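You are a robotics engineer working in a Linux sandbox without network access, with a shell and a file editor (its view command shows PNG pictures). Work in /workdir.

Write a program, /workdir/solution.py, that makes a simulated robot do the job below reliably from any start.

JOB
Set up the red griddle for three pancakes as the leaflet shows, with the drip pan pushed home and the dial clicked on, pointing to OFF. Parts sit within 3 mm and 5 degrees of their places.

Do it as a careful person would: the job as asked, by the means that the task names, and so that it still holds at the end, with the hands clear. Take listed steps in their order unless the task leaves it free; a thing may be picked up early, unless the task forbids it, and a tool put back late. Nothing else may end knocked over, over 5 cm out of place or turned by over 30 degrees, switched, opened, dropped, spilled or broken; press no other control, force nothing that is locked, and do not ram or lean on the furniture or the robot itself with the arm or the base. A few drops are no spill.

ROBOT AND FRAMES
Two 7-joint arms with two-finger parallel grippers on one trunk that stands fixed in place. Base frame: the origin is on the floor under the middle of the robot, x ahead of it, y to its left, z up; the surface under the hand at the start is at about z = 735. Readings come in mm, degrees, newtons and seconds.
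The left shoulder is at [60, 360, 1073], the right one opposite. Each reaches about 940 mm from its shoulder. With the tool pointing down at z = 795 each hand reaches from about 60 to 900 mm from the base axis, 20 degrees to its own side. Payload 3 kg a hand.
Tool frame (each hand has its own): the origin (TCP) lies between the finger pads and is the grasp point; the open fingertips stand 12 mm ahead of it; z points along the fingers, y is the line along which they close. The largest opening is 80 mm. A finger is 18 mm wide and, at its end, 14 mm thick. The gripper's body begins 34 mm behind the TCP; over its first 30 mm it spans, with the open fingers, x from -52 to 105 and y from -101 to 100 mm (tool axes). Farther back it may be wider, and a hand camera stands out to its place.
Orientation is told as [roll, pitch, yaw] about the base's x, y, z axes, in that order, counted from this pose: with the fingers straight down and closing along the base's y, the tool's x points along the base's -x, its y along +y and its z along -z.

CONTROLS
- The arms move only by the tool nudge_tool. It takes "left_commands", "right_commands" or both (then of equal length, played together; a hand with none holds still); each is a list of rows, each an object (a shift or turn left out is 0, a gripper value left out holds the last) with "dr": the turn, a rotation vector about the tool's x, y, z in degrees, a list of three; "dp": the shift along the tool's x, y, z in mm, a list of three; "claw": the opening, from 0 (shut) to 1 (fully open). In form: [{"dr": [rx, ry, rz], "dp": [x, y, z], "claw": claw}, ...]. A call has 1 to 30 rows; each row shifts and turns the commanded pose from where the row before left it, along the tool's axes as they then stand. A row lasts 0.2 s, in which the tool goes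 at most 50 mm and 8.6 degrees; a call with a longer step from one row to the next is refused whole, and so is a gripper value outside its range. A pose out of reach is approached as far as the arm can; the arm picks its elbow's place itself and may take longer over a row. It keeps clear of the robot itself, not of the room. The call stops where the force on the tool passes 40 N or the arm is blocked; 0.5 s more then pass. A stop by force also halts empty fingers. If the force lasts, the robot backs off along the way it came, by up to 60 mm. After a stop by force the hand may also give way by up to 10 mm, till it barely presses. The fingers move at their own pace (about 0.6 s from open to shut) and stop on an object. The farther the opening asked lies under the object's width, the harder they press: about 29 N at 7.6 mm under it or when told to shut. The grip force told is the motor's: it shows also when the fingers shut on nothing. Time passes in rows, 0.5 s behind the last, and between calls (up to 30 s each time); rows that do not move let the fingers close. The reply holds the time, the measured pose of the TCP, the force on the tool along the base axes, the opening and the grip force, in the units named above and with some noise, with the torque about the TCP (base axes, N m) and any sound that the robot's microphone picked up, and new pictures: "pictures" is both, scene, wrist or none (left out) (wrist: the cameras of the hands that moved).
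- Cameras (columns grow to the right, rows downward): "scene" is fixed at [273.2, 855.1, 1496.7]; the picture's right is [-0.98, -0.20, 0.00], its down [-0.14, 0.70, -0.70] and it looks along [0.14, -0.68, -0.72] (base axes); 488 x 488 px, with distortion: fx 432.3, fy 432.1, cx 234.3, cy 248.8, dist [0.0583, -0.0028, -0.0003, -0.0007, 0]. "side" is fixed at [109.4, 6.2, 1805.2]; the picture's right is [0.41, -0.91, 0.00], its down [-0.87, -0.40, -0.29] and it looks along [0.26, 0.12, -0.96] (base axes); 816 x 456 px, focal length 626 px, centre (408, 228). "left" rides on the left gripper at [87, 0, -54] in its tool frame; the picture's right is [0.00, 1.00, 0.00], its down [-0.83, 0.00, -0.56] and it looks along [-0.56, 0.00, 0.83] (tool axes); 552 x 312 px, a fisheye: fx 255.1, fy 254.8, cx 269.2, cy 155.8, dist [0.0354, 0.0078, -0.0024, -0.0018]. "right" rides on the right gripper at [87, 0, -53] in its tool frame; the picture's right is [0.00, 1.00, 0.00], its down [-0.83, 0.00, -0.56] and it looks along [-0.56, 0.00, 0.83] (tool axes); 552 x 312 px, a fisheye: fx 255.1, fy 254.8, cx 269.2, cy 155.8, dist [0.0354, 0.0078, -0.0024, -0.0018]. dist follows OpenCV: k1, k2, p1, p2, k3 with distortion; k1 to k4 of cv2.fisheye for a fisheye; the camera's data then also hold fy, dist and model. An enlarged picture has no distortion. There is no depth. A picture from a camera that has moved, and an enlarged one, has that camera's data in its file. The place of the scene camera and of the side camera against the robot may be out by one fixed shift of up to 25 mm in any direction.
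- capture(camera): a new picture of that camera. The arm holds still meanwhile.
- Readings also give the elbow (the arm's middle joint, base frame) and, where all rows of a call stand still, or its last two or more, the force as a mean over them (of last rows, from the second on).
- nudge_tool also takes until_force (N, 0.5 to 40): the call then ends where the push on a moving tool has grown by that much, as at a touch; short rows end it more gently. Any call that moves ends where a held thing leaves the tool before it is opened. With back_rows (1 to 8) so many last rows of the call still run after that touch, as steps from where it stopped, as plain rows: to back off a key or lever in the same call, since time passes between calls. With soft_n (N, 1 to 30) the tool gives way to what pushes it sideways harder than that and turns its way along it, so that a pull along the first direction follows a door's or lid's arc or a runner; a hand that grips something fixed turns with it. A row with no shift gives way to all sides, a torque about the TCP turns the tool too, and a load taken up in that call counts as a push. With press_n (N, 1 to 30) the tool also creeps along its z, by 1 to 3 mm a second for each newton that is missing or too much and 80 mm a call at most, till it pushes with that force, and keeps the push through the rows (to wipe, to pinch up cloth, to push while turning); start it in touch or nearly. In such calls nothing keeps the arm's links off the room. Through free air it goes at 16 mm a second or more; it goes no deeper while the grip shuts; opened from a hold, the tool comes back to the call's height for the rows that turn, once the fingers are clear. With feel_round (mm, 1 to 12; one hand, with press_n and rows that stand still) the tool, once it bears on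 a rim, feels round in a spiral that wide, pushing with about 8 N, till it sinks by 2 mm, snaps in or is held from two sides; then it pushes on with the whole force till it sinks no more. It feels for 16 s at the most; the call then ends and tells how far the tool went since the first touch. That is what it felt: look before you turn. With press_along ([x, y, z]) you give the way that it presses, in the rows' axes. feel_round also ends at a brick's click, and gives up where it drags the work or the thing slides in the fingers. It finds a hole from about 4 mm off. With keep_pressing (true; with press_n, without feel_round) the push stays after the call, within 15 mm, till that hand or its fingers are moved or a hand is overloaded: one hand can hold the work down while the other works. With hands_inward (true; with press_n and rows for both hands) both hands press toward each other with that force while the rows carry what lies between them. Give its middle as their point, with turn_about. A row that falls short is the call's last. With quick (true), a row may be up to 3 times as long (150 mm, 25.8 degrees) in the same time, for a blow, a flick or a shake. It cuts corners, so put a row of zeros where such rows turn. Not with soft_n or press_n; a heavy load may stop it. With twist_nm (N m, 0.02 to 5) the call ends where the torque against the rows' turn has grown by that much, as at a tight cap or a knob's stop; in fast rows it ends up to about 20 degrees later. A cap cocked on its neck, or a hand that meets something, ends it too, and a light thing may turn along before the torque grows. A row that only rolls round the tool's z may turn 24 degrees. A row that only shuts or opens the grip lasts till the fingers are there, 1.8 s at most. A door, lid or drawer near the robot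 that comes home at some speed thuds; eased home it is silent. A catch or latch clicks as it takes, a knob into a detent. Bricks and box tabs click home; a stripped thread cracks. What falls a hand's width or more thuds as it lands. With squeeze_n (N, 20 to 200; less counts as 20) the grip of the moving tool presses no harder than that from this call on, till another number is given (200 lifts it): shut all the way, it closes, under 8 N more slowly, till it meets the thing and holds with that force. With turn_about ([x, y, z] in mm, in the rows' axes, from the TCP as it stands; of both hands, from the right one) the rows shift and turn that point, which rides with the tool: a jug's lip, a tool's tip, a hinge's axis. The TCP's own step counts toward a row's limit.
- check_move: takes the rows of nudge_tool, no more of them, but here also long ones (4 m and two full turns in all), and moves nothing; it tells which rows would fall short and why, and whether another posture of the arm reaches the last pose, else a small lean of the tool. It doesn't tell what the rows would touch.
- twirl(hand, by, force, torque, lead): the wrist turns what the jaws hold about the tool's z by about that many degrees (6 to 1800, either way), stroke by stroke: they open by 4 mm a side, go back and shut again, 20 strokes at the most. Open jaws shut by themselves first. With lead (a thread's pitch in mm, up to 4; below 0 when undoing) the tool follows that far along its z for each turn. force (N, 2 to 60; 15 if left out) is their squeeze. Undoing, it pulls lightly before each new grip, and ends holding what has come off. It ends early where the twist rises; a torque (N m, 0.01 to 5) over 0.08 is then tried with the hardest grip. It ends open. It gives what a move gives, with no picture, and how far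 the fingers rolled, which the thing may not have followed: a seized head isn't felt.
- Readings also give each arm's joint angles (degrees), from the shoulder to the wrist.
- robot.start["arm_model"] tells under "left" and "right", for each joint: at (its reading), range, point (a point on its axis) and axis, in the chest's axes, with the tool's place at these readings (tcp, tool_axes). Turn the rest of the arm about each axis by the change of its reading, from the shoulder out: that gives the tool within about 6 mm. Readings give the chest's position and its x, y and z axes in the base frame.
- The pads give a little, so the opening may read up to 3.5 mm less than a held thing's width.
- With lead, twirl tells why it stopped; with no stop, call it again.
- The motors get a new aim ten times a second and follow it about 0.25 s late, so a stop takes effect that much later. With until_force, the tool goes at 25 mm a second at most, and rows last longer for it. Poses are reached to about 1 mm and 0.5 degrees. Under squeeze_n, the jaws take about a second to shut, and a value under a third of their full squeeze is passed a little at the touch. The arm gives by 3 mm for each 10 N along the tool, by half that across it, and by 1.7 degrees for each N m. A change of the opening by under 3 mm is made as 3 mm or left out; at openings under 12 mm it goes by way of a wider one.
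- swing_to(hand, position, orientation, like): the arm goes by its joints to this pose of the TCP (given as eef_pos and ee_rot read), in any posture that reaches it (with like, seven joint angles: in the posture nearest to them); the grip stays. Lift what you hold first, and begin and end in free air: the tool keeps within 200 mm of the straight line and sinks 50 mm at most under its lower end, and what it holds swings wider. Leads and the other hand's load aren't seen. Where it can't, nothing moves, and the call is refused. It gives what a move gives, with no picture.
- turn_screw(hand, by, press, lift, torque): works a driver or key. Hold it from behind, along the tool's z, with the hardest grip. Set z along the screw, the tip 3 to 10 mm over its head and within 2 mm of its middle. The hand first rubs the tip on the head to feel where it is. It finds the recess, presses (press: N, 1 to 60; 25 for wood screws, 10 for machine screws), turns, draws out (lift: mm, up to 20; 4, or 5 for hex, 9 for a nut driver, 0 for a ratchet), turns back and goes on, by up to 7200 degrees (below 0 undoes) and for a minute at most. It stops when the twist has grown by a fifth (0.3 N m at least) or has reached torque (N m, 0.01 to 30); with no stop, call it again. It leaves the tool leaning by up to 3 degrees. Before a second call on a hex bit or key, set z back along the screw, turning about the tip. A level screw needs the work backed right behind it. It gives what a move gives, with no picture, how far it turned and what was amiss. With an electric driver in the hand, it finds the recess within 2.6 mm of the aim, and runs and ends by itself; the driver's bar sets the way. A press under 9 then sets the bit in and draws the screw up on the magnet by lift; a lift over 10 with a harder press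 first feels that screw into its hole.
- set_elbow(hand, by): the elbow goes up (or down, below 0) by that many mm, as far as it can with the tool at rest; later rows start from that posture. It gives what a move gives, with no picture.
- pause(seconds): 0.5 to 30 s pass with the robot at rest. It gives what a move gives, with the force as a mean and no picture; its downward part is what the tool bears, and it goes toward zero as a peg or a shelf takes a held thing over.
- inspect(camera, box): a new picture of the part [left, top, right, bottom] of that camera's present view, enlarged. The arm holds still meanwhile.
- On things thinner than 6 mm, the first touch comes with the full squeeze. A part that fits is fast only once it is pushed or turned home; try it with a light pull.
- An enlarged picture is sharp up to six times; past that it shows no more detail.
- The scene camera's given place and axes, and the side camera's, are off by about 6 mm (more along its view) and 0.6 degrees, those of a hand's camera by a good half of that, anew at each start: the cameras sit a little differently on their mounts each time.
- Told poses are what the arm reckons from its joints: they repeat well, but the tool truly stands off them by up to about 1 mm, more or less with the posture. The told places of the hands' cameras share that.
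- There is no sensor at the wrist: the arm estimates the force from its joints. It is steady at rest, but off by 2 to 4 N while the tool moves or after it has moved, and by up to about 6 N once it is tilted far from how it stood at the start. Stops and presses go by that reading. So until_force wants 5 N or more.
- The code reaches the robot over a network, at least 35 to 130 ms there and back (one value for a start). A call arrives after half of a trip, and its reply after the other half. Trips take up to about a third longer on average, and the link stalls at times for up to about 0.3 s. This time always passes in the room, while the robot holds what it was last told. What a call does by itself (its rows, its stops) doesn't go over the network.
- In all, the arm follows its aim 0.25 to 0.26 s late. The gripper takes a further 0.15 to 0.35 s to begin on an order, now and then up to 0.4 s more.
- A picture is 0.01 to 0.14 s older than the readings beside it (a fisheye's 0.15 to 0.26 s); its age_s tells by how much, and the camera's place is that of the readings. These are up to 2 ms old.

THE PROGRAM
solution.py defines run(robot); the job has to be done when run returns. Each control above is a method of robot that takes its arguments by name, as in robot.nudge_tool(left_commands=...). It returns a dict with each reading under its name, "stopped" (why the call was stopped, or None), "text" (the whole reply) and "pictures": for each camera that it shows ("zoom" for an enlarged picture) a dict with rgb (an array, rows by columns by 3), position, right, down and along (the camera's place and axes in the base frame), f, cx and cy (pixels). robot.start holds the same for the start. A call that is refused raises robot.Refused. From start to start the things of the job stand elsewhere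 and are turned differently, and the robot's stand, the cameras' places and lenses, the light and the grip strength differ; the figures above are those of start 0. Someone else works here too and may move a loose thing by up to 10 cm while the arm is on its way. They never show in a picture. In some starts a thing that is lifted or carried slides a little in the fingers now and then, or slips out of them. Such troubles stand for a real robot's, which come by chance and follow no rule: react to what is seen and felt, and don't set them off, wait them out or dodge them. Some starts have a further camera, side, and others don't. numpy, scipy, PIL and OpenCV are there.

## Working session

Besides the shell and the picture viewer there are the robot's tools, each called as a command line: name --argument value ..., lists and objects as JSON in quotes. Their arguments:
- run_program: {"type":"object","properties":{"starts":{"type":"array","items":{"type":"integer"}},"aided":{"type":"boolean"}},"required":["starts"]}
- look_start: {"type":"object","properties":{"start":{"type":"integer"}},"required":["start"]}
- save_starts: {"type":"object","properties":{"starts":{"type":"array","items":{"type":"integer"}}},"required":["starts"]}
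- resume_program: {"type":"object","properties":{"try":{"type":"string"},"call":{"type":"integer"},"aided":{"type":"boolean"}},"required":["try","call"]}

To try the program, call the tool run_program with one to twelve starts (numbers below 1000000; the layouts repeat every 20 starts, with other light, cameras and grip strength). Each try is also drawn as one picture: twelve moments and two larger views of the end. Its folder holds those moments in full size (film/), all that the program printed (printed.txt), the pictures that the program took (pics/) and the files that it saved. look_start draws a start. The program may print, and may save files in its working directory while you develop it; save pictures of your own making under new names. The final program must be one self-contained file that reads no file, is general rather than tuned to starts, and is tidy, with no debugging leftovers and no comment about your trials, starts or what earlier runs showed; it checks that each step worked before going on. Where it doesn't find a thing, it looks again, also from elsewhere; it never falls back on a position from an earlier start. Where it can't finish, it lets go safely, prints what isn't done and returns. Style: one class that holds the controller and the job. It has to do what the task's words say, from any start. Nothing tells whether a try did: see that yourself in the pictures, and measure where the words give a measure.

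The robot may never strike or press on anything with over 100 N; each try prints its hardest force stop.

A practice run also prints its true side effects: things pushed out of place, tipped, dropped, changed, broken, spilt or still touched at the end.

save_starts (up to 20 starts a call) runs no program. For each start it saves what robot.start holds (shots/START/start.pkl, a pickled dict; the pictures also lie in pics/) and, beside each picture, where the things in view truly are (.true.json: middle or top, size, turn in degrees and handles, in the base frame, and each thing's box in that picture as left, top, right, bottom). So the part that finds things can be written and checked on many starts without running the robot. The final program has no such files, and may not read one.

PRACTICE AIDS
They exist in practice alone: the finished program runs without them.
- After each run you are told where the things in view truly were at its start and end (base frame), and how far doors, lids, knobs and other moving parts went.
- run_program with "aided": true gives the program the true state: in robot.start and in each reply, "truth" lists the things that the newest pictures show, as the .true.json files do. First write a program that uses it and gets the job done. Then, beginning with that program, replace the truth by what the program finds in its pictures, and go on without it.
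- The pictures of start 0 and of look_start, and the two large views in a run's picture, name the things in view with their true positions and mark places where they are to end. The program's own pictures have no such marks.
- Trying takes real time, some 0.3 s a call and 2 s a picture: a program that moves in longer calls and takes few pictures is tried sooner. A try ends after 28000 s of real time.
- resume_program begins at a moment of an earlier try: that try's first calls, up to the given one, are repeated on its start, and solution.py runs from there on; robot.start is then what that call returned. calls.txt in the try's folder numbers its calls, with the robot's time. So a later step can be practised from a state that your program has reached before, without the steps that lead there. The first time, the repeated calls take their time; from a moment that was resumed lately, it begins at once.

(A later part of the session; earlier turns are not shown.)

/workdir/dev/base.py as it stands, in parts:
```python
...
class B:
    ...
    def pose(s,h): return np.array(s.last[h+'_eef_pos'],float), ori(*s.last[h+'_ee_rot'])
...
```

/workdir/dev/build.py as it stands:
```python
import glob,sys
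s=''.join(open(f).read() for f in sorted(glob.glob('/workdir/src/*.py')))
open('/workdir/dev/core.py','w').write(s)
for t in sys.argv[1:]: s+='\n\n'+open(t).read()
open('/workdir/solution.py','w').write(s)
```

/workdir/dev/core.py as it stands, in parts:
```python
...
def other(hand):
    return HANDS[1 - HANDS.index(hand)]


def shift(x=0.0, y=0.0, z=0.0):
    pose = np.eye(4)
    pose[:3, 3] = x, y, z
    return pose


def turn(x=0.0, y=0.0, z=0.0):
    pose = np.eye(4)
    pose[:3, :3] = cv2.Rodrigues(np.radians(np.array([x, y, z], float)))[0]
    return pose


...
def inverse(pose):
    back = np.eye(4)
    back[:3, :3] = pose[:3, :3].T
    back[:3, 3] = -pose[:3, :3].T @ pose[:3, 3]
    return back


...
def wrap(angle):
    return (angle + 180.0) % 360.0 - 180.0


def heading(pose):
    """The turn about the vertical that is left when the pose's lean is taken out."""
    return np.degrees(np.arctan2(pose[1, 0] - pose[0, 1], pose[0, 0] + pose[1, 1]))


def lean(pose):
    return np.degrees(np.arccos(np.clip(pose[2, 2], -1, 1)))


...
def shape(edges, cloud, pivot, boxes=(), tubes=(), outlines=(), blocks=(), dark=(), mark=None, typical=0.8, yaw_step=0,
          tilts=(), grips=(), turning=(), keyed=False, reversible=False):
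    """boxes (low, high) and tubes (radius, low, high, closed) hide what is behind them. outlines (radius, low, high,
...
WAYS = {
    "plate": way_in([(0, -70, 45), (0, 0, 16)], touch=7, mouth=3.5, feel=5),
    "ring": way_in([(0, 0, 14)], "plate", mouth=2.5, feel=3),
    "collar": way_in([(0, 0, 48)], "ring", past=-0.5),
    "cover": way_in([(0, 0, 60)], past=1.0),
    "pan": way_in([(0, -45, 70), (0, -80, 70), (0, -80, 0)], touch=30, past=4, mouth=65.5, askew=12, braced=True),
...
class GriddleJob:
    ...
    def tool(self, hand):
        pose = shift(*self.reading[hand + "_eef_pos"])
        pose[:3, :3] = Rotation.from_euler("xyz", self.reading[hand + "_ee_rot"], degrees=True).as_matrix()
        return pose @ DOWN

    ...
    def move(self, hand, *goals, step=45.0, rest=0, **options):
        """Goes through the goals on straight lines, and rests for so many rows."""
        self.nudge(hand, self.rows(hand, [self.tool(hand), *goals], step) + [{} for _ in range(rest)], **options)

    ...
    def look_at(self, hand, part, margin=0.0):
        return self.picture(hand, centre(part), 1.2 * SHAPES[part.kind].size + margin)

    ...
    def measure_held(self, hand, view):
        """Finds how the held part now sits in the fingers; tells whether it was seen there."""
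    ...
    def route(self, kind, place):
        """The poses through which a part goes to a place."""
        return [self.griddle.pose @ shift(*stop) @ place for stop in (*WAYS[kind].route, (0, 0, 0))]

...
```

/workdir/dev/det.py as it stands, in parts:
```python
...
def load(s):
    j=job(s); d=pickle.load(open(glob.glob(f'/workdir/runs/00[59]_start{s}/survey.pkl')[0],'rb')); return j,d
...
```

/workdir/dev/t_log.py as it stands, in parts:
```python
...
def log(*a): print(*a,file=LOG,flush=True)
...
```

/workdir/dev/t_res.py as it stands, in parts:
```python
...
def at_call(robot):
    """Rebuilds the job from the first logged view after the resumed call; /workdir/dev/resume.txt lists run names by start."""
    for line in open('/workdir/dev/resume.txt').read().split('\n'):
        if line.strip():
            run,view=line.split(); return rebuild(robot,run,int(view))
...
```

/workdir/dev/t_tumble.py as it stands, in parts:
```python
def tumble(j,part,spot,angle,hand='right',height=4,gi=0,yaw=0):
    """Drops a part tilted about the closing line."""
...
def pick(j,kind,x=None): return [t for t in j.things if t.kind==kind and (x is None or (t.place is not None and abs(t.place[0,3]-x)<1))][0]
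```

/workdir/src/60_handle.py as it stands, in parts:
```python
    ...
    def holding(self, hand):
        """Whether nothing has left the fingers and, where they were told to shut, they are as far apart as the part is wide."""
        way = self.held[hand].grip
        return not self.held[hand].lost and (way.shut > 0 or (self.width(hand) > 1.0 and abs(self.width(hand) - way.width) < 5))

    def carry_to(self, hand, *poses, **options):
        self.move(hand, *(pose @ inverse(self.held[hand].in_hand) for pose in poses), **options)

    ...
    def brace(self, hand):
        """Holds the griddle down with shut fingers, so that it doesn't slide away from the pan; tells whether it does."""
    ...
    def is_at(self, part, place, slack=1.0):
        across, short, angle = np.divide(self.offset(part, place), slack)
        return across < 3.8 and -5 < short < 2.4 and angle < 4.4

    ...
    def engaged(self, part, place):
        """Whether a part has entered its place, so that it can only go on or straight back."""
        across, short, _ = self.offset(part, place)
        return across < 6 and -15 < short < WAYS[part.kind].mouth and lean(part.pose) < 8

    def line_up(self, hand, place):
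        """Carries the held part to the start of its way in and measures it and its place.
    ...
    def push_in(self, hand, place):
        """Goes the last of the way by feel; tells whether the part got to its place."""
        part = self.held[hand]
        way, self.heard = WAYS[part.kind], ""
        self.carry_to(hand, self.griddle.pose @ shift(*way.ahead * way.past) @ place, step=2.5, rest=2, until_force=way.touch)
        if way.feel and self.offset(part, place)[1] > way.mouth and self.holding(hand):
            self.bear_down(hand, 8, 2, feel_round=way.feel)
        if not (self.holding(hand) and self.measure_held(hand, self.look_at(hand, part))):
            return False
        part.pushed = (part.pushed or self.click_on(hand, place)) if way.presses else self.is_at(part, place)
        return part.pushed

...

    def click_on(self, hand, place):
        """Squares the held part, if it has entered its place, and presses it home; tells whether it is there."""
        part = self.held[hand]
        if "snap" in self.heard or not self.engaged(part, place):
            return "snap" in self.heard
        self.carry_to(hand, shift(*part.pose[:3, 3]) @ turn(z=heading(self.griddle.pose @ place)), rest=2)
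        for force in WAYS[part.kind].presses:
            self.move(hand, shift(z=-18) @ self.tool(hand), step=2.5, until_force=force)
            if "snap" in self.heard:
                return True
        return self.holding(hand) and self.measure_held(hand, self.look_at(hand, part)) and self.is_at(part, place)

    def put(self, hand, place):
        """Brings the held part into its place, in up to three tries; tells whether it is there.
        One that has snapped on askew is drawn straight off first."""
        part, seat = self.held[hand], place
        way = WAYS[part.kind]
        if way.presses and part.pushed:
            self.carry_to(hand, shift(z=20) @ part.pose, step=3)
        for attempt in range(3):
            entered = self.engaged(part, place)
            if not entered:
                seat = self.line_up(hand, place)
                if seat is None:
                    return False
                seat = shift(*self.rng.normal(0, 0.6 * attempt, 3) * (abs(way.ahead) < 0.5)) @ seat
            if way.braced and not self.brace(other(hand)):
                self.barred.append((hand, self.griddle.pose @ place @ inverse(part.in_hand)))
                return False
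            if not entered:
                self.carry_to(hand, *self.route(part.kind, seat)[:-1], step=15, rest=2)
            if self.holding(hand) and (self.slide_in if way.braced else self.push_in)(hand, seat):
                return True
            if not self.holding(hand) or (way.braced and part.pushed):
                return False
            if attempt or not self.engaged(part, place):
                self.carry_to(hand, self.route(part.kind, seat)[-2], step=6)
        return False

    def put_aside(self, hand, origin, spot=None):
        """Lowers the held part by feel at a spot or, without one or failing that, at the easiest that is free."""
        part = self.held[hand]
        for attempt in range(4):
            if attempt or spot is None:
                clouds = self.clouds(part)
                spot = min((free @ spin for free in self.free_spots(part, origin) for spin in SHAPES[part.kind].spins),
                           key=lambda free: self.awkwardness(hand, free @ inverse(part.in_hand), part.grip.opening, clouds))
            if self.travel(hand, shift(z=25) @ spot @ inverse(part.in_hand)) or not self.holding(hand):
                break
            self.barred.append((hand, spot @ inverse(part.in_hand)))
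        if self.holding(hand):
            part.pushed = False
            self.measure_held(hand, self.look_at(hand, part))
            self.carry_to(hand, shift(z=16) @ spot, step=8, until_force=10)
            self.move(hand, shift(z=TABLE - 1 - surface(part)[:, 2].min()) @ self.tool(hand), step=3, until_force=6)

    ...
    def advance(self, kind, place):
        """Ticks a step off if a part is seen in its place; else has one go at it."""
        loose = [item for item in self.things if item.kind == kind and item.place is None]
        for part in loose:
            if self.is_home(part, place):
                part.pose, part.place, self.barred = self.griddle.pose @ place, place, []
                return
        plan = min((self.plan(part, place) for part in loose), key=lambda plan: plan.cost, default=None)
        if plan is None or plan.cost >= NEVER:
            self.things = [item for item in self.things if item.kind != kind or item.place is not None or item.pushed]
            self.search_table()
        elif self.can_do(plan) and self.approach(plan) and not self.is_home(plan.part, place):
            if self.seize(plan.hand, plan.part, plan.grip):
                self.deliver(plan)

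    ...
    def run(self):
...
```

resume_program --try "014_start7" --call 217 --aided true

```text
start 7: the program ran to its end; ended at 513 s after 81 calls; force stops 4, the hardest at 55 N; side effects: none; picture: runs/017_start7/film.png
truly, at the start (base frame, mm): red griddle middle [504.0, 282.0, 765.0], turned -95.0 degrees; griddle plate middle [489.0, 676.0, 758.0], turned 0.0 degrees; pancake ring middle [332.0, 475.0, 763.0], turned 113.0 degrees; paper collar middle [337.0, -29.0, 769.0], turned -90.0 degrees; steam cover middle [333.0, -129.0, 788.0], turned -90.0 degrees; pancake ring middle [448.0, 557.0, 763.0], turned -93.0 degrees; paper collar middle [445.0, -32.0, 769.0], turned -90.0 degrees; steam cover middle [445.0, -129.0, 788.0], turned -90.0 degrees; pancake ring middle [591.0, 550.0, 763.0], turned 5.0 degrees; paper collar middle [553.0, -29.0, 769.0], turned -90.0 degrees; steam cover middle [568.0, -189.0, 786.0], turned 26.0 degrees; drip pan middle [388.0, 53.0, 754.0], turned -90.0 degrees; heat dial middle [321.0, 151.0, 744.0], turned 70.0 degrees; beater whisk middle [685.0, -261.0, 819.0], turned -90.0 degrees; whisk rack middle [685.0, -295.0, 800.0], turned -90.0 degrees; beater whisk middle [685.0, -329.0, 819.0], turned -90.0 degrees
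truly, at the end (base frame, mm): red griddle middle [466.0, 50.0, 776.0], turned -81.0 degrees; griddle plate middle [501.0, 55.0, 803.0], turned -81.0 degrees; pancake ring middle [485.0, 140.0, 812.0], turned 151.0 degrees; paper collar middle [512.0, -30.0, 821.0], turned -35.0 degrees; steam cover middle [502.0, 56.0, 839.0], turned -82.0 degrees; pancake ring middle [498.0, 55.0, 814.0], turned -59.0 degrees; paper collar middle [500.0, 55.0, 820.0], turned -36.0 degrees; steam cover middle [489.0, 140.0, 837.0], turned -81.0 degrees; pancake ring middle [511.0, -30.0, 816.0], turned 13.0 degrees; paper collar middle [487.0, 140.0, 818.0], turned -81.0 degrees; steam cover middle [514.0, -28.0, 840.0], turned 81.0 degrees; drip pan middle [369.0, -44.0, 754.0], turned -119.0 degrees; heat dial middle [427.0, -56.0, 813.0], turned -74.0 degrees; thumb nut middle [553.0, -672.0, 743.0], turned -90.0 degrees; thumb nut middle [553.0, -734.0, 743.0], turned -90.0 degrees; white prep board middle [403.0, -162.0, 739.0], turned -114.0 degrees
CRASH
```

```bash
cd /workdir; awk '/WRONG/{f=1} f' runs/017_start7/log.txt | cut -c1-220 | head -150
```

```text
WRONG [([437.0, 188.0, 792.0], -87.0, 0)]
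== dial 100 call 19 t412.7
  plan call 19 2s right cost 3.5 at (99.7,-58.0,48.5) y9.0 t[0. 0.] grip 13 yaw 4 lean 10 spot False
   confirm v6 True [1.29 1.29 1.29] d (0.3,1.5,-1.2) y-0.9 t[-0.9 -0.1] z47.5 lean 0.9 
   confirm v7 True [1.24 1.28 1.28] d (0.2,-0.8,1.3) y-0.0 t[0.9 0.1] z48.9 lean 0.0 
  seize -> True w28.0 F[-0.7  0.2 -0.2] J[49, 40, 7, 104, -24, 32, 71]
  pull [-0.2  1.1 -4.8] [0.8 0.1 8.1] [([504.0, 282.0, 765.0], -95.0, 0)] [([437.0, 188.0, 792.0], -87.0, 0)]
  pull [  0.6   3.1 -11.4] [0.7 0.2 8.1] [([504.0, 282.0, 765.0], -95.0, 0)] [([437.0, 188.0, 792.0], -87.0, 0)]
  pull [  0.6   6.2 -11.7] [0.4 3.1 8.1] [([504.0, 282.0, 765.0], -95.0, 0)] [([437.0, 188.0, 792.0], -87.0, 0)]
  pull [  1.5   7.  -14.1] [0.7 5.  8.1] [([504.0, 282.0, 765.0], -95.0, 0)] [([437.0, 188.0, 793.0], -87.0, 0)]
  pull [  3.6   8.3 -14.5] [1.4 7.3 8.1] [([505.0, 282.0, 766.0], -95.0, 1)] [([438.0, 187.0, 795.0], -87.0, 1)]
  pull [  4.7   7.5 -16.8] [ 2.  10.8  8. ] [([505.0, 282.0, 768.0], -95.0, 2)] [([439.0, 187.0, 797.0], -87.0, 2)]
  pull [  5.7   7.4 -17. ] [ 2.5 12.9  8. ] [([505.0, 282.0, 769.0], -95.0, 3)] [([439.0, 187.0, 800.0], -87.0, 3)]
   held v15 True [0.91] d (0.4,-1.9,-4.0) y-13.1 t[-1.9 -1. ]
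   base v16 False [0.31 0.36] d (0.0,0.0,0.0) y0.0 t[0. 0.] z0.2
  line_up -> None w24.8 F[  5.8   8.7 -18.2] J[51, 38, 6, 104, -21, 36, 78]
  >> put_aside call 43
   ! call 44 t435.4 nudge_tool stopped in row 13 (right hand): the force on the tool passed its limit at 50 N (the readings are from after the stop); the command 
   ! travel right miss [49.4  1.4] w25.2 F[-2.3 -0.5  1.1] J[34, 16, 0, 144, -31, 9, 56] strain 0.00
   ! call 45 t437.2 nudge_tool stopped in row 5 (right hand): the force on the tool passed its limit at 55 N (the readings are from after the stop); the commande 
   ! travel right miss [46.8 27.5] w25.6 F[-0.2 -1.7  2.2] J[23, 18, 9, 144, -30, 6, 35] strain 0.00
   ! call 46 t439.4 nudge_tool stopped in row 8 (right hand): the force on the tool passed its limit at 51 N (the readings are from after the stop); the commande 
   ! travel right miss [41.2 30.4] w29.2 F[ -2.2   2.8 -11.2] J[39, 18, -4, 142, -26, 12, 68] strain 0.00
   ! call 47 t441.2 nudge_tool stopped in row 5 (right hand): the force on the tool passed its limit at 52 N (the readings are from after the stop); the commande 
   ! travel right miss [70.7 17.7] w28.2 F[ 2.4 -1.9  0.2] J[52, 16, -13, 145, -32, 13, 90] strain 0.07
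   held v17 True [0.47 0.83] d (-0.8,3.4,6.3) y55.4 t[-3.7 -6. ]
   ! call 49 t443.0 nudge_tool TOUCH 
   ! call 50 t444.0 nudge_tool TOUCH 
  >> look_for call 52
  detect v18-20 4s: [('dial', '(319.6,-140.4,6.2) y-178.7 t[ 0. -0.]')] missing {}
  >> review call 58
   base v21 False [0.10 0.10] d (0.0,0.0,0.0) y0.0 t[0. 0.] z0.2
   base v25 False [0.55 0.55] d (0.0,0.0,0.0) y0.0 t[0. 0.] z2.0
   confirm v25 False [0.40 0.43 0.24] d (0.0,0.0,0.0) y0.0 t[0. 0.] z53.1 lean 0.0 cover
  >> look_for call 75
   confirm v29 True [0.44 0.42 0.42 0.92 0.87 0.40] d (-2.1,15.1,6.4) y0.0 t[-0.1  0. ] z59.5 lean 0.1 cover
   confirm v25 True [0.61 0.64 0.64 1.18 0.63] d (3.0,3.2,4.0) y0.0 t[-7.2 -1.9] z57.0 lean 7.5 cover
   confirm v25 True [0.46 0.60 0.59 1.11 0.92 0.57] d (2.7,8.2,5.4) y-0.0 t[-4.3 -2.4] z58.5 lean 5.0 cover
  review left ['cover', 'cover', 'cover']
  check -> False off [ 4.1 20.4 34.1]
AFTER [([427.0, -56.0, 813.0], -74.0, 8)] [([466.0, 50.0, 776.0], -81.0, 8)]
Traceback (most recent call last):
  File "solution.py", line 1558, in run
    try: experiment(robot)
         ~~~~~~~~~~^^^^^^^
  File "solution.py", line 1600, in experiment
    tumble(j,pick(j,'cover',86),(300,-30),-70,yaw=-90)
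             ~~~~^^^^^^^^^^^^^^
  File "solution.py", line 1582, in pick
    def pick(j,kind,x=None): return [t for t in j.things if t.kind==kind and (x is None or (t.place is not None and abs(t.place[0,3]-x)<1))][0]
                                    ~~~~~~~~~~~~~~~~~~~~~~~~~~~~~~~~~~~~~~~~~~~~~~~~~~~~~~~~~~~~~~~~~~~~~~~~~~~~~~~~~~~~~~~~~~~~~~~~~~~~~~~~^^^
IndexError: list index out of range
```

```bash
cd /workdir; cat > dev/sub.py <<'E'
def sub(p,*pairs):
    p='/workdir/'+p; s=open(p).read()
    for a,b in zip(pairs[::2],pairs[1::2]):
        assert s.count(a)==1,(p,a,s.count(a)); s=s.replace(a,b)
    open(p,'w').write(s)
E
cd dev; python3 - <<'E'
from sub import sub
s=open('/workdir/src/60_handle.py').read()
old=s[s.index('    def click_on(self'):s.index('    def put_aside(self')]
sub('src/60_handle.py',
'''        if not (self.holding(hand) and self.measure_held(hand, self.look_at(hand, part))):
            return False
        part.pushed = (part.pushed or self.click_on(hand, place)) if way.presses else self.is_at(part, place)
''','''        part.pushed = self.click_on(hand, place) if way.presses else self.seen_held(hand) and self.is_at(part, place)
''',
'''    def carry_to(self''','''    def seen_held(self, hand):
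        return self.holding(hand) and self.measure_held(hand, self.look_at(hand, self.held[hand]))

    def carry_to(self''',
old,'''    def click_on(self, hand, place):
        """Presses the held part home once it is seen to have entered its place and to be square, for it can't be
        turned afterwards. Tells whether it was heard to snap."""
        part, yaw = self.held[hand], heading(self.griddle.pose @ place)
        for _ in range(3):
            if "snap" in self.heard or not (self.seen_held(hand) and self.engaged(part, place)):
                break
            square = abs(wrap(heading(part.pose) - yaw)) < 2 and lean(part.pose) < 4
            self.carry_to(hand, shift(*part.pose[:3, 3]) @ turn(z=yaw), rest=2)
            for force in WAYS[part.kind].presses:
                if square and "snap" not in self.heard:
                    self.move(hand, shift(z=-18) @ self.tool(hand), step=2.5, until_force=force)
            if square:
                break
        return "snap" in self.heard

    def put(self, hand, place):
        """Brings the held part into its place, in up to three tries; tells whether it is there.
        One that resists a light pull is left where it is."""
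        part, seat = self.held[hand], place
        way = WAYS[part.kind]
        for attempt in range(3):
            entered = self.engaged(part, place)
            if not entered:
                seat = self.line_up(hand, place)
                if seat is None:
                    return False
                seat = shift(*self.rng.normal(0, 0.6 * attempt, 3) * (abs(way.ahead) < 0.5)) @ seat
            if way.braced and not self.brace(other(hand)):
                self.barred.append((hand, self.griddle.pose @ place @ inverse(part.in_hand)))
                return False
            if not entered:
                self.carry_to(hand, *self.route(part.kind, seat)[:-1], step=15, rest=2)
            if self.holding(hand) and (self.slide_in if way.braced else self.push_in)(hand, seat):
                return True
            if self.holding(hand) and not part.pushed and (attempt or way.presses or not self.engaged(part, place)):
                self.carry_to(hand, self.route(part.kind, seat)[-2], step=3, until_force=9)
                part.pushed = bool(self.stopped) and self.engaged(part, place)
            if part.pushed or not self.holding(hand):
                break
        return False

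''',
'''            self.measure_held(hand, self.look_at(hand, part))
            self.carry_to(hand, shift(z=16)''','''            self.seen_held(hand)
            self.carry_to(hand, shift(z=16)''',
'''        plan = min((self.plan(part''','''            if part.pushed and WAYS[kind].presses and self.engaged(part, place):
                raise RuntimeError(f"the {kind} has snapped on askew")
        plan = min((self.plan(part''')
E
cd ..; cat > dev/t_x.py <<'E'
def experiment(robot):
    j=at_call(robot); j.survey=lambda:None
    tumble(j,pick(j,'cover',86),(300,-10),-70,yaw=-90)
    tumble(j,pick(j,'collar',86),(390,-130),-70,yaw=-90)
    tumble(j,pick(j,'ring',86),(20,-190),-70,yaw=-60)
    log('TUMBLED')
    j.run()
E
python3 dev/build.py dev/t_log.py dev/t_res.py dev/t_tumble.py dev/t_x.py
```

```text
(no output)
```

resume_program --try "014_start7" --call 217 --aided true

```text
start 7: the program ran to its end; ended at 1317 s after 463 calls; force stops 0; side effects: beater whisk1 was pushed out of place; beater whisk0 was pushed out of place; beater rack was pushed out of place; picture: runs/018_start7/film.png
truly, at the start (base frame, mm): red griddle middle [504.0, 282.0, 765.0], turned -95.0 degrees; griddle plate middle [489.0, 676.0, 758.0], turned 0.0 degrees; pancake ring middle [332.0, 475.0, 763.0], turned 113.0 degrees; paper collar middle [337.0, -29.0, 769.0], turned -90.0 degrees; steam cover middle [333.0, -129.0, 788.0], turned -90.0 degrees; pancake ring middle [448.0, 557.0, 763.0], turned -93.0 degrees; paper collar middle [445.0, -32.0, 769.0], turned -90.0 degrees; steam cover middle [445.0, -129.0, 788.0], turned -90.0 degrees; pancake ring middle [591.0, 550.0, 763.0], turned 5.0 degrees; paper collar middle [553.0, -29.0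, 769.0], turned -90.0 degrees; steam cover middle [568.0, -189.0, 786.0], turned 26.0 degrees; drip pan middle [388.0, 53.0, 754.0], turned -90.0 degrees; heat dial middle [321.0, 151.0, 744.0], turned 70.0 degrees; beater whisk middle [685.0, -261.0, 819.0], turned -90.0 degrees; whisk rack middle [685.0, -295.0, 800.0], turned -90.0 degrees; beater whisk middle [685.0, -329.0, 819.0], turned -90.0 degrees
truly, at the end (base frame, mm): red griddle middle [511.0, 281.0, 765.0], turned -92.0 degrees; griddle plate middle [542.0, 280.0, 796.0], turned -92.0 degrees; pancake ring middle [541.0, 366.0, 806.0], turned 139.0 degrees; paper collar middle [534.0, 194.0, 812.0], turned 36.0 degrees; steam cover middle [537.0, 279.0, 831.0], turned -92.0 degrees; pancake ring middle [537.0, 280.0, 806.0], turned -70.0 degrees; paper collar middle [537.0, 280.0, 812.0], turned -49.0 degrees; steam cover middle [541.0, 366.0, 831.0], turned -94.0 degrees; pancake ring middle [534.0, 194.0, 806.0], turned -77.0 degrees; paper collar middle [541.0, 367.0, 812.0], turned -99.0 degrees; steam cover middle [533.0, 194.0, 831.0], turned 153.0 degrees; drip pan middle [389.0, 356.0, 756.0], turned -93.0 degrees; heat dial middle [321.0, 151.0, 744.0], turned 70.0 degrees; thumb nut middle [553.0, -672.0, 743.0], turned -90.0 degrees; thumb nut middle [553.0, -734.0, 743.0], turned -90.0 degrees; red drive gear middle [537.0, -825.0, 767.0], turned -90.0 degrees
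Stopped: the pan could not be put in its place. Not in place: pan, dial.
```

```bash
cd /workdir; cat runs/018_start7/log.txt | cut -c1-220 | head -150
```

```text
   confirm v0 True [1.33 1.30 1.14] d (0.9,-0.7,-2.0) y0.0 t[0. 0.] z49.1 lean 0.0 
   confirm v1 True [1.18 1.18 1.14] d (-0.5,-0.5,0.6) y-0.0 t[-0.4  0.8] z49.7 lean 0.9 
  seize -> True w20.8 F[-2.3  1.6  0.3] J[35, 46, 20, 83, -17, 55, 63]
tumble cover at (378.2,-9.6,69.2) y-0.8 t[ -0.  -69.7] (np.float64(1.3057911179196913), np.float64(0.4569198957466438))
  >> look_for call 12
  detect v2-4 4s: [('cover', '(380.7,13.4,50.1) y-84.5 t[  8.8 -91.5]')] missing {}
   truth [('steam cover', array([334.,  10.,  47.]), 90)]
   confirm v5 True [1.13 1.08 1.08] d (-0.9,-0.4,-0.3) y0.0 t[-0.1  0.4] z50.8 lean 0.4 
   confirm v6 True [1.02 1.02 1.02] d (0.2,-0.3,0.2) y-0.0 t[ 0.  -0.4] z51.0 lean 0.0 
  seize -> True w2.0 F[ 0.6  1.4 -0.5] J[36, 47, 15, 85, -15, 50, 16]
tumble collar at (441.2,-101.7,79.9) y0.1 t[  0.1 -70.4] (np.float64(0.7822098222188469), np.float64(0.1381929407322792))
  >> look_for call 31
  detect v7-9 3s: [('collar', '(409.9,-116.8,37.6) y-121.3 t[-46.9 -77.1]')] missing {}
   truth [('paper collar', array([ 388., -102.,   37.]), 90), ('steam cover', array([334.,  10.,  47.]), 90)]
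   confirm v10 True [1.44 1.46 1.47] d (-0.8,-1.1,-0.3) y-0.0 t[0. 0.] z50.8 lean 0.0 
   confirm v11 True [1.26 1.26 1.26] d (0.3,-0.4,0.3) y0.0 t[ 0. -0.] z51.0 lean 0.0 
  seize -> True w61.2 F[ 0.1  1.4 -0.2] J[71, 52, -26, 83, 26, 52, -4]
tumble ring at (24.9,-187.4,203.5) y29.7 t[ 3.9 -6.1] (np.float64(150.89264097784366), np.float64(62.80021181128838))
   ! call 47 t500.6 nudge_tool None ['heard: thud']
  >> look_for call 49
   ! travel right miss [21.9 15.4] w80.0 F[-0.5  1.4 -0.8] J[107, 34, -46, 88, 30, 74, 70] strain 0.00
  >> swing right True w80.0 F[-0.5  1.4 -0.8] J[107, 34, -46, 88, 30, 74, 70] -> w80.0 F[-0.8  1.4 -0.8] J[62, 22, 11, 89, 5, 72, 70]
   ! travel right miss [41.   0.3] w80.0 F[-1.2  1.7 -0.2] J[62, 23, 11, 90, 5, 70, 70] strain 0.00
   ! travel right miss [97.8 33.3] w80.0 F[-1.6  1.1 -0.1] J[62, 23, 11, 90, 5, 70, 70] strain 0.00
  >> swing right False w80.0 F[-1.6  1.1 -0.1] J[62, 23, 11, 90, 5, 70, 70] -> w80.0 F[-0.7  1.3 -1.5] J[62, 23, 11, 89, 5, 72, 70]
  detect v12-14 3s: [('ring', '(77.4,-152.6,1.0) y94.8 t[-0.  0.]')] missing {}
   truth [('paper collar', array([ 388., -102.,   37.]), 90), ('steam cover', array([334.,  10.,  47.]), 90)]
TUMBLED
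== ring 86 call 59 t516.9
  plan call 59 3s right cost 2.4 at (77.4,-152.6,1.0) y94.8 t[-0.  0.] grip 0 yaw 15 lean 0 spot False
   confirm v15 True [1.43 1.43 1.43] d (-0.4,-0.7,-1.5) y0.0 t[-0.   0.1] z-0.6 lean 0.1 
   confirm v16 True [1.38 1.38 1.38] d (0.2,-0.1,0.5) y-0.0 t[ 0.1 -0. ] z-0.1 lean 0.1 
  seize -> True w61.4 F[-0.7  1.1  0. ] J[58, 42, 6, 104, -8, 35, 54]
   held v17 True [1.38] d (-0.0,0.2,0.4) y-0.0 t[0.1 0.1]
   base v18 True [1.05] d (-0.0,0.3,0.5) y0.0 t[0. 0.] z0.4
   play [0.68] [0.1 0.2]
   held v19 True [1.28] d (-1.2,0.2,0.3) y-0.0 t[0.  0.4]
  push -> True off [ 1.2 -0.1  0.3] w61.4 F[-1.1  1.8  1.1] J[43, 49, 9, 83, -9, 49, 15] yaw 40 strain 0.00
   confirm v20 True [1.36 1.47 1.47] d (0.8,-0.1,-0.4) y-0.0 t[-0.1 -0.2] z51.0 lean 0.0 
  check -> True off [ 0.3 -0.5  0. ]
== collar 86 call 75 t543.9
  plan call 75 5s left cost 6.0 at (409.9,-117.3,37.1) y-121.4 t[-47.  -77.1] grip T13 yaw -127 lean 18 spot (-270.0,-104.8,5.6) y90.0 t[11.4 -0. ]
   confirm v21 True [1.18] d (-1.2,0.3,1.3) y0.0 t[-0.7  0.4] z36.4 lean 89.7 
   confirm v22 True [1.14] d (-0.1,0.2,-0.5) y0.0 t[ 0.  -0.2] z36.4 lean 89.9 
  seize -> True w50.2 F[-1.7 -1.4  0.7] J[41, 31, 11, 136, 0, -4, -77]
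  >> put_aside call 83
   held v23 True [0.64 0.67] d (-3.3,0.5,-5.3) y-0.0 t[-1.   0.4]
  >> look_for call 90
  detect v24-26 6s: [('collar', '(-269.2,-104.4,5.9) y94.8 t[0. 0.]')] missing {}
  plan call 96 1s left cost 1.6 at (-269.2,-104.4,5.9) y94.8 t[0. 0.] grip 2 yaw 0 lean 0 spot False
   confirm v27 True [1.09 1.09 1.08] d (1.7,0.7,-1.3) y-0.0 t[-0. -0.] z5.0 lean 0.0 
   confirm v28 True [1.16 1.17 1.14] d (-0.6,-0.1,1.9) y-0.0 t[-0. -0.] z6.9 lean 0.0 
  seize -> True w1.8 F[-1.4 -2.5  1.1] J[-20, 16, -10, 150, 11, 15, -40]
   held v29 True [1.00] d (2.4,2.0,0.3) y0.0 t[-0.2 -0.1]
   base v30 True [1.09] d (-1.2,0.7,-0.4) y-0.6 t[0. 0.] z-0.1
   play [1.28] [-0.3 -0.3]
   held v31 True [1.16] d (0.4,-0.3,0.1) y-0.0 t[-0.1 -0.3]
  push -> True off [ 1.  -0.2  0.2] w1.8 F[-1.1 -1.3  1.7] J[2, 12, 16, 144, -8, 24, 79] yaw 55 strain 0.00
   confirm v32 True [1.16 1.13 1.13] d (-0.6,0.6,-1.9) y-0.0 t[ 0.6 -0.6] z49.1 lean 0.8 
  check -> True off [ 0.6 -2.   0.8]
== cover 86 call 112 t633.0
  plan call 112 2s left cost 4.8 at (381.7,16.2,50.1) y-83.9 t[  9.7 -91.4] grip T10 yaw -89 lean 2 spot (-350.0,-110.0,0.0) y90.0 t[ 0. -0.]
   confirm v33 True [1.12] d (-4.6,0.3,2.4) y-0.0 t[-0.8  2.3] z45.4 lean 89.6 
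   confirm v34 True [1.22] d (1.1,0.8,-0.3) y0.0 t[0.4 0.3] z46.5 lean 89.3 
  seize -> True w21.2 F[-0.8 -1.   3.6] J[19, 33, 21, 121, -24, 30, -31]
  >> put_aside call 119
   held v35 True [1.42] d (-3.0,-0.7,0.0) y0.0 t[-1.4  1.4]
   ! call 124 t660.5 nudge_tool TOUCH 
   confirm v36 True [1.28 1.12 1.13] d (-1.9,-0.5,-0.6) y0.0 t[-0.4  1.7] z8.2 lean 1.9 
  plan call 127 0s left cost 0.4 at (-349.6,-112.5,8.3) y90.1 t[-1.9 -0.3] grip 0 yaw -5 lean 2 spot False
   confirm v37 True [1.16 1.12 1.04] d (2.2,1.4,-1.9) y-0.0 t[ 1.2 -1.4] z6.2 lean 1.0 
   confirm v38 True [1.18 1.12 1.07] d (-0.1,-0.9,1.3) y0.0 t[-0.8 -0.4] z7.4 lean 0.1 
  seize -> True w21.2 F[-1.2 -0.9  2.5] J[-30, 14, -6, 144, 4, 22, -46]
   held v39 True [1.14] d (0.3,2.1,1.6) y-0.0 t[ 0.8 -1.2]
   base v40 True [1.09] d (-0.4,0.4,0.0) y0.0 t[0. 0.] z-0.0
   ! call 139 t689.0 nudge_tool TOUCH 
   held v41 True [0.93] d (-0.6,-0.7,-0.0) y-0.0 t[-0.9  0.6]
  push -> True off [1.7 1.1 1. ] w21.2 F[-1.6  0.2  0.5] J[-6, 12, 25, 139, -8, 31, 20] yaw -5 strain 0.00
   confirm v42 True [1.24 1.31 1.29] d (0.7,0.3,-1.5) y-0.0 t[ 0.9 -0.2] z50.8 lean 0.1 
  check -> True off [ 1.1 -0.4  0.1]
== pan -70 call 143 t692.5
  plan call 143 0s right cost 8.6 at (239.6,-94.9,6.7) y5.9 t[-0.  0.] grip 2 yaw 0 lean 18 spot False
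   ! check 10 rows: right hand would fall short: row 6 (row 6: the arm would meet the other arm; short by 42.0 mm and 1.0 degrees; another posture of the arm reaches the last pose)
  >> swing right True w77.4 F[0.1 1.8 0.7] J[-3, 9, -33, 110, 5, 63, -39] -> w77.4 F[ 0.2  2.1 -0.1] J[16, -15, 41, 136, -7, 46, 62]
   ! check 9 rows: right hand would fall short: row 5 (row 5: the arm would meet the other arm; short by 39.0 mm and 1.0 degrees; another posture of the arm reaches the last pose)
  cannot do
  plan call 149 0s right cost 23.6 at (239.6,-94.9,6.7) y5.9 t[-0.  0.] grip 2 yaw 0 lean 18 spot False
   ! check 9 rows: right hand would fall short: row 5 (row 5: the arm would meet the other arm; short by 39.0 mm and 1.0 degrees; another posture of the arm reaches the last pose)
  >> swing right True w77.4 F[ 0.2  2.1 -0.1] J[16, -15, 41, 136, -7, 46, 62] -> w77.4 F[ 0.2  0.7 -1.7] J[16, -15, 41, 136, -7, 46, 61]
   ! check 9 rows: right hand would fall short: row 5 (row 5: the arm would meet the other arm; short by 41.0 mm and 1.0 degrees; another posture of the arm reaches the last pose)
  cannot do
  plan call 154 0s left cost 31.0 at (239.6,-94.9,6.7) y5.9 t[-0.  0.] grip 0 yaw 0 lean 0 spot False
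   confirm v43 True [1.28 1.28 1.28] d (-0.2,1.9,-0.3) y-0.6 t[ 0.1 -0. ] z6.3 lean 0.0 
   confirm v44 True [1.13 1.13 1.14] d (-0.3,0.4,0.4) y-0.1 t[ 0. -0.] z6.8 lean 0.1 
  seize -> True w25.6 F[-1.4 -1.8  2.1] J[16, 26, 21, 146, -43, 13, 78]
   held v45 True [1.31] d (-0.3,-1.5,1.6) y-0.8 t[ 0.4 -0.1]
   base v46 True [1.10] d (1.2,-1.1,0.3) y0.1 t[0. 0.] z0.3
   ! call 168 t734.2 nudge_tool TOUCH 
  brace True right (70.1,-74.3,54.6) y-135.2 t[19.6 33. ] w0.0 F[-5.  -4.3 28. ] J[61, 44, 0, 117, 13, -20, -82]
     soft [-6.1 -6.6 27.5] [-10.6   0.1   2.9] [array([ 0.7, 62.7,  0.3])]
     soft [-7.6 -7.3 28.9] [-16.9  -2.7   3.2] [array([ 0.9, 60.6,  0.2])]
     soft [-7.7 -8.4 26.9] [-16.9  -3.3   3.4] [array([ 0.9, 58.5,  0.2])]
     soft [-7.1 -8.  27.8] [-15.6  -1.9   3.1] [array([ 1. , 58.3,  0.3])]
     soft [-7.4 -8.3 26.9] [-17.4  -2.2   3.5] [array([ 0.9, 57.8,  0.3])]
     soft [-7.2 -8.  26.4] [-17.8  -2.5   3.6] [array([ 0.9, 57.5,  0.3])]
  push -> False off [ 0.7 57.3  0.4] w25.6 F[-0.7 -2.2  1.8] J[-147, -19, 164, 162, 80, 5, -67] yaw -4 strain 1.24
   ! call 179 t751.4 nudge_tool stopped in row 1 (left hand): the arm was blocked (forearm on the other arm); the commanded pose is now the measured one 
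  >> swing right True w0.0 F[-0.6  1.9 -3. ] J[58, 44, 2, 117, 11, -21, -81] -> w0.0 F[-0.2  0.8 -1. ] J[-38, 7, 3, 110, 0, 62, -35]
   base v47 True [0.97] d (0.0,3.0,0.5) y1.0 t[0. 0.] z0.8
   confirm v48 True [0.98] d (6.5,3.3,0.3) y1.9 t[ 1.  -0.3] z10.0 lean 1.2 
  >> review call 185
   base v49 True [1.02] d (0.9,4.7,-0.6) y1.8 t[0. 0.] z0.1
   confirm v49 True [1.13 1.16 1.16] d (-1.0,2.0,-0.6) y-0.0 t[-0.1  0.1] z50.7 lean 0.1 cover
   confirm v49 True [1.23 1.24 1.23] d (-0.1,0.8,-0.2) y-0.0 t[0. 0.] z51.1 lean 0.0 cover
   confirm v49 True [0.64 1.09 1.14] d (-2.8,6.6,1.4) y0.0 t[-0.  -0.5] z52.7 lean 0.5 cover
  review left ['cover', 'pan', 'dial']
  check -> False off [ 1.5 58.4  1.6]
== cover 86 call 191 t774.2
  plan call 191 1s left cost 0.3 at (83.2,32.6,52.6) y0.0 t[-0.  -0.5] grip 0 yaw -2 lean 0 spot False
   confirm v52 True [1.30 1.22 1.22] d (0.8,1.6,-0.7) y-0.0 t[ 0.5 -0.1] z52.0 lean 0.0 
   confirm v53 True [1.15 0.89 0.92] d (-5.0,-0.7,0.1) y0.0 t[-0.3  3.8] z52.2 lean 3.7 
  seize -> True w21.2 F[-0.7  1.3  2.3] J[-84, -62, 98, 128, 70, 70, -28]
   held v54 True [1.02] d (1.2,0.0,1.6) y-0.0 t[-0.5 -1.3]
   base v55 True [1.10] d (-0.9,0.6,0.1) y-0.0 t[0. 0.] z0.3
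   held v56 True [0.92] d (-1.7,-0.4,0.6) y0.0 t[-0.3  0.6]
  push -> True off [1.7 1.3 0.5] w21.2 F[-0.3 -1.8  2.7] J[-81, -63, 98, 130, 72, 68, -28] yaw -2 strain 0.00
   confirm v57 True [1.24 1.22 1.15] d (0.2,-0.9,-1.2) y-0.0 t[0.2 0. ] z51.5 lean 0.4 
  check -> True off [1.3 0.1 0.4]
== pan -70 call 207 t799.5
  plan call 207 0s right cost 9.5 at (-70.1,-125.2,9.7) y-1.1 t[ 1.2 -0.1] grip 1 yaw -3 lean 11 spot False
  >> swing left True w46.2 F[-2.7 -1.4 -0.2] J[-144, -39, 94, 107, 41, 75, -63] -> w46.2 F[-0.5 -0.4  1.2] J[-42, 7, 6, 110, -1, 62, -35]
   ! travel right miss [48.6  0.4] w43.8 F[-1.1  2.5  0.6] J[44, 52, 41, 72, -45, 69, 94] strain 0.46
  approach -> False
  plan call 212 0s right cost 35.2 at (-70.1,-125.2,9.7) y-1.1 t[ 1.2 -0.1] grip 1 yaw -3 lean 11 spot False
   ! travel right miss [49.4  0.2] w43.8 F[-0.6  0.4  0.1] J[44, 52, 41, 72, -45, 69, 94] strain 0.46
  approach -> False
  plan call 214 0s left cost 46.6 at (-70.1,-125.2,9.7) y-1.1 t[ 1.2 -0.1] grip 0 yaw -4 lean 1 spot False
   confirm v58 True [1.13] d (0.1,0.5,-0.6) y0.8 t[-0.   0.2] z9.4 lean 1.2 
   confirm v59 True [1.00] d (0.4,0.3,-0.0) y-0.0 t[0. 0.] z9.4 lean 1.2 
  seize -> True w25.6 F[-0.7 -0.9  0.5] J[-93, -40, 120, 162, 98, 34, -68]
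   ! check 6 rows: right hand would fall short: row 5, 6 (row 5: the arm would meet the other arm; short by 49.0 mm and 8.0 degrees; another posture of the arm reaches the last pose)
  >> swing right False w43.8 F[-0.3  0.8  0.4] J[-32, 8, -3, 110, 0, 62, -36] -> w43.8 F[-0.3  0.7 -0.9] J[-32, 8, -3, 110, 0, 63, -36]
   ! travel right miss [130.1   7.1] w0.0 F[-2.   3.5 -1. ] J[48, 20, 8, 129, 9, -5, -81] strain 0.00
  brace False right (116.3,-64.5,197.1) y-141.9 t[18.1 31.1] w0.0 F[-2.   3.5 -1. ] J[48, 20, 8, 129, 9, -5, -81]
  >> swing right True w0.0 F[-2.1  3.2 -1.7] J[49, 16, 7, 129, 9, -1, -80] -> w0.0 F[-1.  -0.1  0.9] J[-37, 7, 2, 110, 0, 63, -35]
   base v60 True [1.10] d (0.4,-1.0,-0.4) y0.1 t[0. 0.] z-0.2
   confirm v61 True [1.05] d (-0.4,0.5,-0.5) y-0.1 t[0.1 0.3] z9.0 lean 1.2 
  >> review call 233
   base v62 True [1.08] d (0.5,0.5,0.5) y-0.0 t[0. 0.] z0.3
   confirm v62 True [1.20 1.15 1.14] d (-0.5,2.2,-0.5) y0.0 t[ 0.1 -0.1] z51.0 lean 0.1 cover
```

```bash
cd /workdir; tail -n +150 runs/018_start7/log.txt | grep -v "confirm\|base v" | cut -c1-170 | head -50; cat > /tmp/q.py <<'E'
import pickle,sys,numpy as np
from types import SimpleNamespace
V=pickle.load(open('runs/018_start7/views.pkl','rb')); last=None
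for i,v in enumerate(V):
    w=[t['centre'] for t in v.truth or [] if 'rack' in t['name']]
    if w: print(i,v.call,w,end='; ')
E
python3 /tmp/q.py; ls runs/018_start7/film
```

```text
  review left ['pan', 'dial']
  check -> False off [ 1.  57.   1.2]
  plan call 239 0s left cost 47.4 at (-71.0,-123.3,8.7) y-0.4 t[1.2 0.1] grip 0 yaw -3 lean 1 spot False
  seize -> True w25.6 F[-1.7 -3.2  0.7] J[-82, -55, 114, 162, 102, 49, -64]
   ! check 6 rows: right hand would fall short: row 5, 6 (row 5: the arm would meet the other arm; short by 45.0 mm and 7.0 degrees; another posture of the arm reaches th
  >> swing right False w0.0 F[ 1.1  0.7 -1.8] J[-37, 7, 2, 110, 0, 63, -35] -> w0.0 F[ 1.1  0.8 -1.8] J[-37, 7, 2, 110, 0, 63, -35]
   ! call 249 t881.6 nudge_tool stopped in row 23 (left hand): the arm was blocked (arm near the other arm); the commanded pose is now the measured one 
   ! travel right miss [158.3  14.3] w0.0 F[-1.8  3.7 -1.5] J[30, 15, 21, 136, 0, -3, -70] strain 0.00
  brace False right (160.2,-59.7,205.1) y-148.6 t[16.7 29.5] w0.0 F[-1.8  3.7 -1.5] J[30, 15, 21, 136, 0, -3, -70]
  >> swing right True w0.0 F[-0.7  1.8  1.1] J[-105, 26, 79, 109, -28, 68, -17] -> w0.0 F[-0.7  1.1 -1. ] J[-41, 7, 6, 110, -1, 62, -35]
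  >> review call 257
  review left ['pan', 'dial']
  check -> False off [ 1.2 57.   1.4]
  plan call 263 0s left cost 62.3 at (-71.1,-123.3,9.0) y-0.7 t[1.2 0.1] grip 0 yaw -3 lean 1 spot False
  seize -> True w25.8 F[-1.4 -2.1  1.1] J[-76, -68, 112, 163, 106, 62, -62]
   ! check 6 rows: right hand would fall short: row 5, 6 (row 5: the arm would meet the other arm; short by 32.0 mm and 5.0 degrees; another posture of the arm reaches th
  >> swing right False w0.0 F[-0.1  2.2  0. ] J[-41, 7, 6, 110, -1, 62, -35] -> w0.0 F[-0.1  2.2  0. ] J[-41, 7, 6, 110, -1, 62, -35]
   ! travel right miss [128.2   6.1] w0.0 F[-1.2  2.6  0.3] J[41, 21, 10, 128, -24, -4, -53] strain 0.00
  brace False right (110.4,-64.8,197.2) y-140.9 t[18.1 31.4] w0.0 F[-1.2  2.6  0.3] J[41, 21, 10, 128, -24, -4, -53]
  >> review call 279
  review left ['pan', 'dial']
  check -> False off [ 0.9 56.6  1.4]
  plan call 285 0s right cost 65.0 at (-70.8,-122.9,9.0) y-0.8 t[1.2 0.1] grip 1 yaw -3 lean 11 spot False
  >> swing left True w79.6 F[-2.5 -0.1 -1.1] J[-144, -54, 86, 106, 54, 84, -70] -> w79.6 F[ 0.3 -1.1 -0.7] J[-40, 7, 5, 110, 0, 63, -35]
   ! travel right miss [50.7  0.4] w44.0 F[ 0.4  2.6 -1.2] J[43, 50, 41, 75, -44, 67, 94] strain 0.44
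  approach -> False
  plan call 290 0s left cost 77.3 at (-70.8,-122.9,9.0) y-0.8 t[1.2 0.1] grip 0 yaw -3 lean 1 spot False
  seize -> True w25.6 F[-2.3 -0.5  2.6] J[-92, -41, 119, 161, 98, 35, -68]
   ! check 6 rows: right hand would fall short: row 5, 6 (row 5: the arm would meet the other arm; short by 47.0 mm and 7.0 degrees; another posture of the arm reaches th
  >> swing right False w44.0 F[-0.1  0.2 -0.9] J[-30, 8, -6, 110, 1, 63, -36] -> w44.0 F[-0.1  0.2 -1. ] J[-30, 8, -6, 110, 1, 63, -36]
   ! travel right miss [130.    6.7] w0.0 F[-1.5  3.7 -2. ] J[50, 20, 6, 129, 11, -4, -82] strain 0.00
  brace False right (113.0,-65.1,198.2) y-141.5 t[18.3 31.1] w0.0 F[-1.5  3.7 -2. ] J[50, 20, 6, 129, 11, -4, -82]
  >> swing right True w0.0 F[-1.6  3.3 -1. ] J[50, 18, 6, 129, 11, -3, -82] -> w0.0 F[-1.4 -0.4 -0.1] J[-39, 7, 4, 110, -1, 62, -35]
  >> review call 309
  review left ['pan', 'dial']
  check -> False off [ 1.3 56.3  1.4]
  plan call 315 0s left cost 92.3 at (-71.2,-122.6,9.2) y-0.9 t[1.1 0.1] grip 0 yaw -3 lean 1 spot False
  seize -> True w26.2 F[-1.2  0.5  1.7] J[-83, -54, 114, 162, 102, 48, -65]
   ! check 6 rows: right hand would fall short: row 5, 6 (row 5: the arm would meet the other arm; short by 42.0 mm and 6.0 degrees; another posture of the arm reaches th
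  >> swing right False w0.0 F[-1.1  2.6 -0.1] J[-39, 7, 4, 110, -1, 62, -35] -> w0.0 F[-1.1  2.6 -0.1] J[-39, 7, 4, 110, -1, 62, -35]
   ! travel right miss [133.9   7.5] w0.0 F[-0.1  5.6 -0.7] J[43, 19, 10, 130, -5, -4, -69] strain 0.00
  brace False right (117.7,-63.7,200.6) y-142.2 t[17.9 31.2] w0.0 F[-0.1  5.6 -0.7] J[43, 19, 10, 130, -5, -4, -69]
   ! call 327 t1038.4 nudge_tool stopped in row 2 (left hand): the arm was blocked (arm near the other arm); the commanded pose is now the measured one 
  >> swing right True w0.0 F[1.8 1.4 1.2] J[-103, 24, 76, 109, -25, 67, -18] -> w0.0 F[ 0.4  1.1 -1.4] J[-41, 7, 6, 110, -1, 62, -35]
  >> review call 333
  review left ['pan', 'dial']
  check -> False off [ 1.3 56.1  1.4]
  plan call 339 0s right cost 95.1 at (-71.3,-122.4,9.1) y-0.9 t[ 1.1 -0. ] grip 1 yaw -3 lean 11 spot False
  >> swing left True w80.0 F[-2.7  0.8  0.5] J[-143, -41, 92, 108, 43, 76, -63] -> w80.0 F[-1.1 -0.4  0.4] J[-40, 7, 4, 110, 0, 62, -35]
   ! travel right miss [52.6  0.4] w43.8 F[-0.6  2.3  0. ] J[42, 51, 43, 74, -46, 69, 94] strain 0.46
00_380s.png
01_424s.png
02_472s.png
03_526s.png
04_585s.png
05_655s.png
06_771s.png
07_860s.png
08_959s.png
09_1070s.png
10_1193s.png
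11_1317s.png
```

View /workdir/runs/018_start7/film.png

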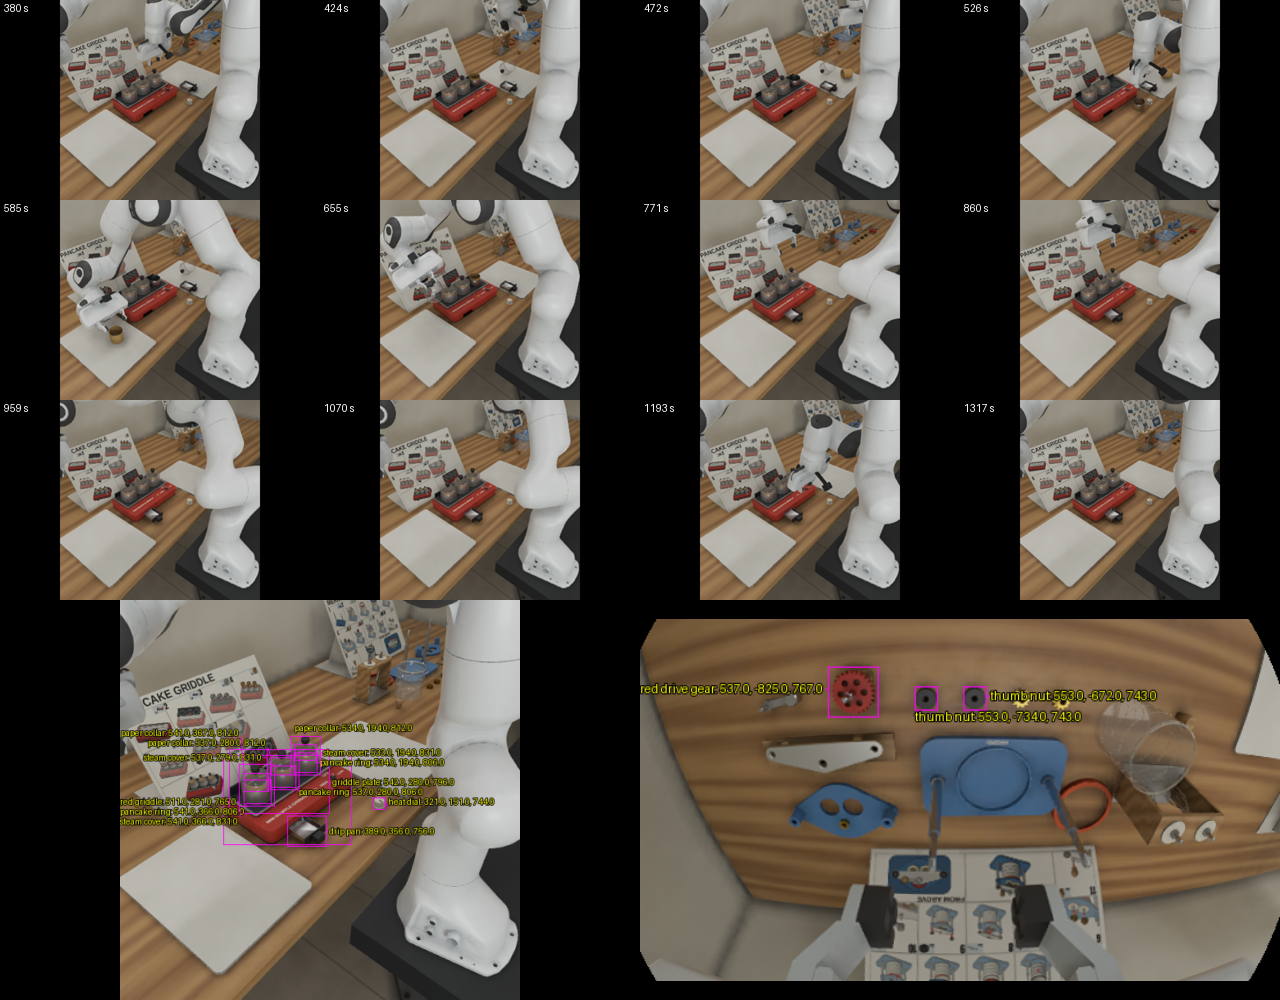

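```bash
cd /workdir; python3 -c "
import cv2,glob,numpy as np
F=sorted(glob.glob('runs/018_start7/film/*.png'))[:8]; I=[cv2.imread(f) for f in F]; print(I[0].shape)
h,w=I[0].shape[:2]
C=[cv2.resize(i[:int(h*.45),int(w*.45):int(w*.9)],(330,330),interpolation=cv2.INTER_CUBIC) for i in I]
cv2.imwrite('/tmp/a.png',np.vstack([np.hstack(C[:4]),np.hstack(C[4:])]))"
```

```text
(400, 640, 3)
```

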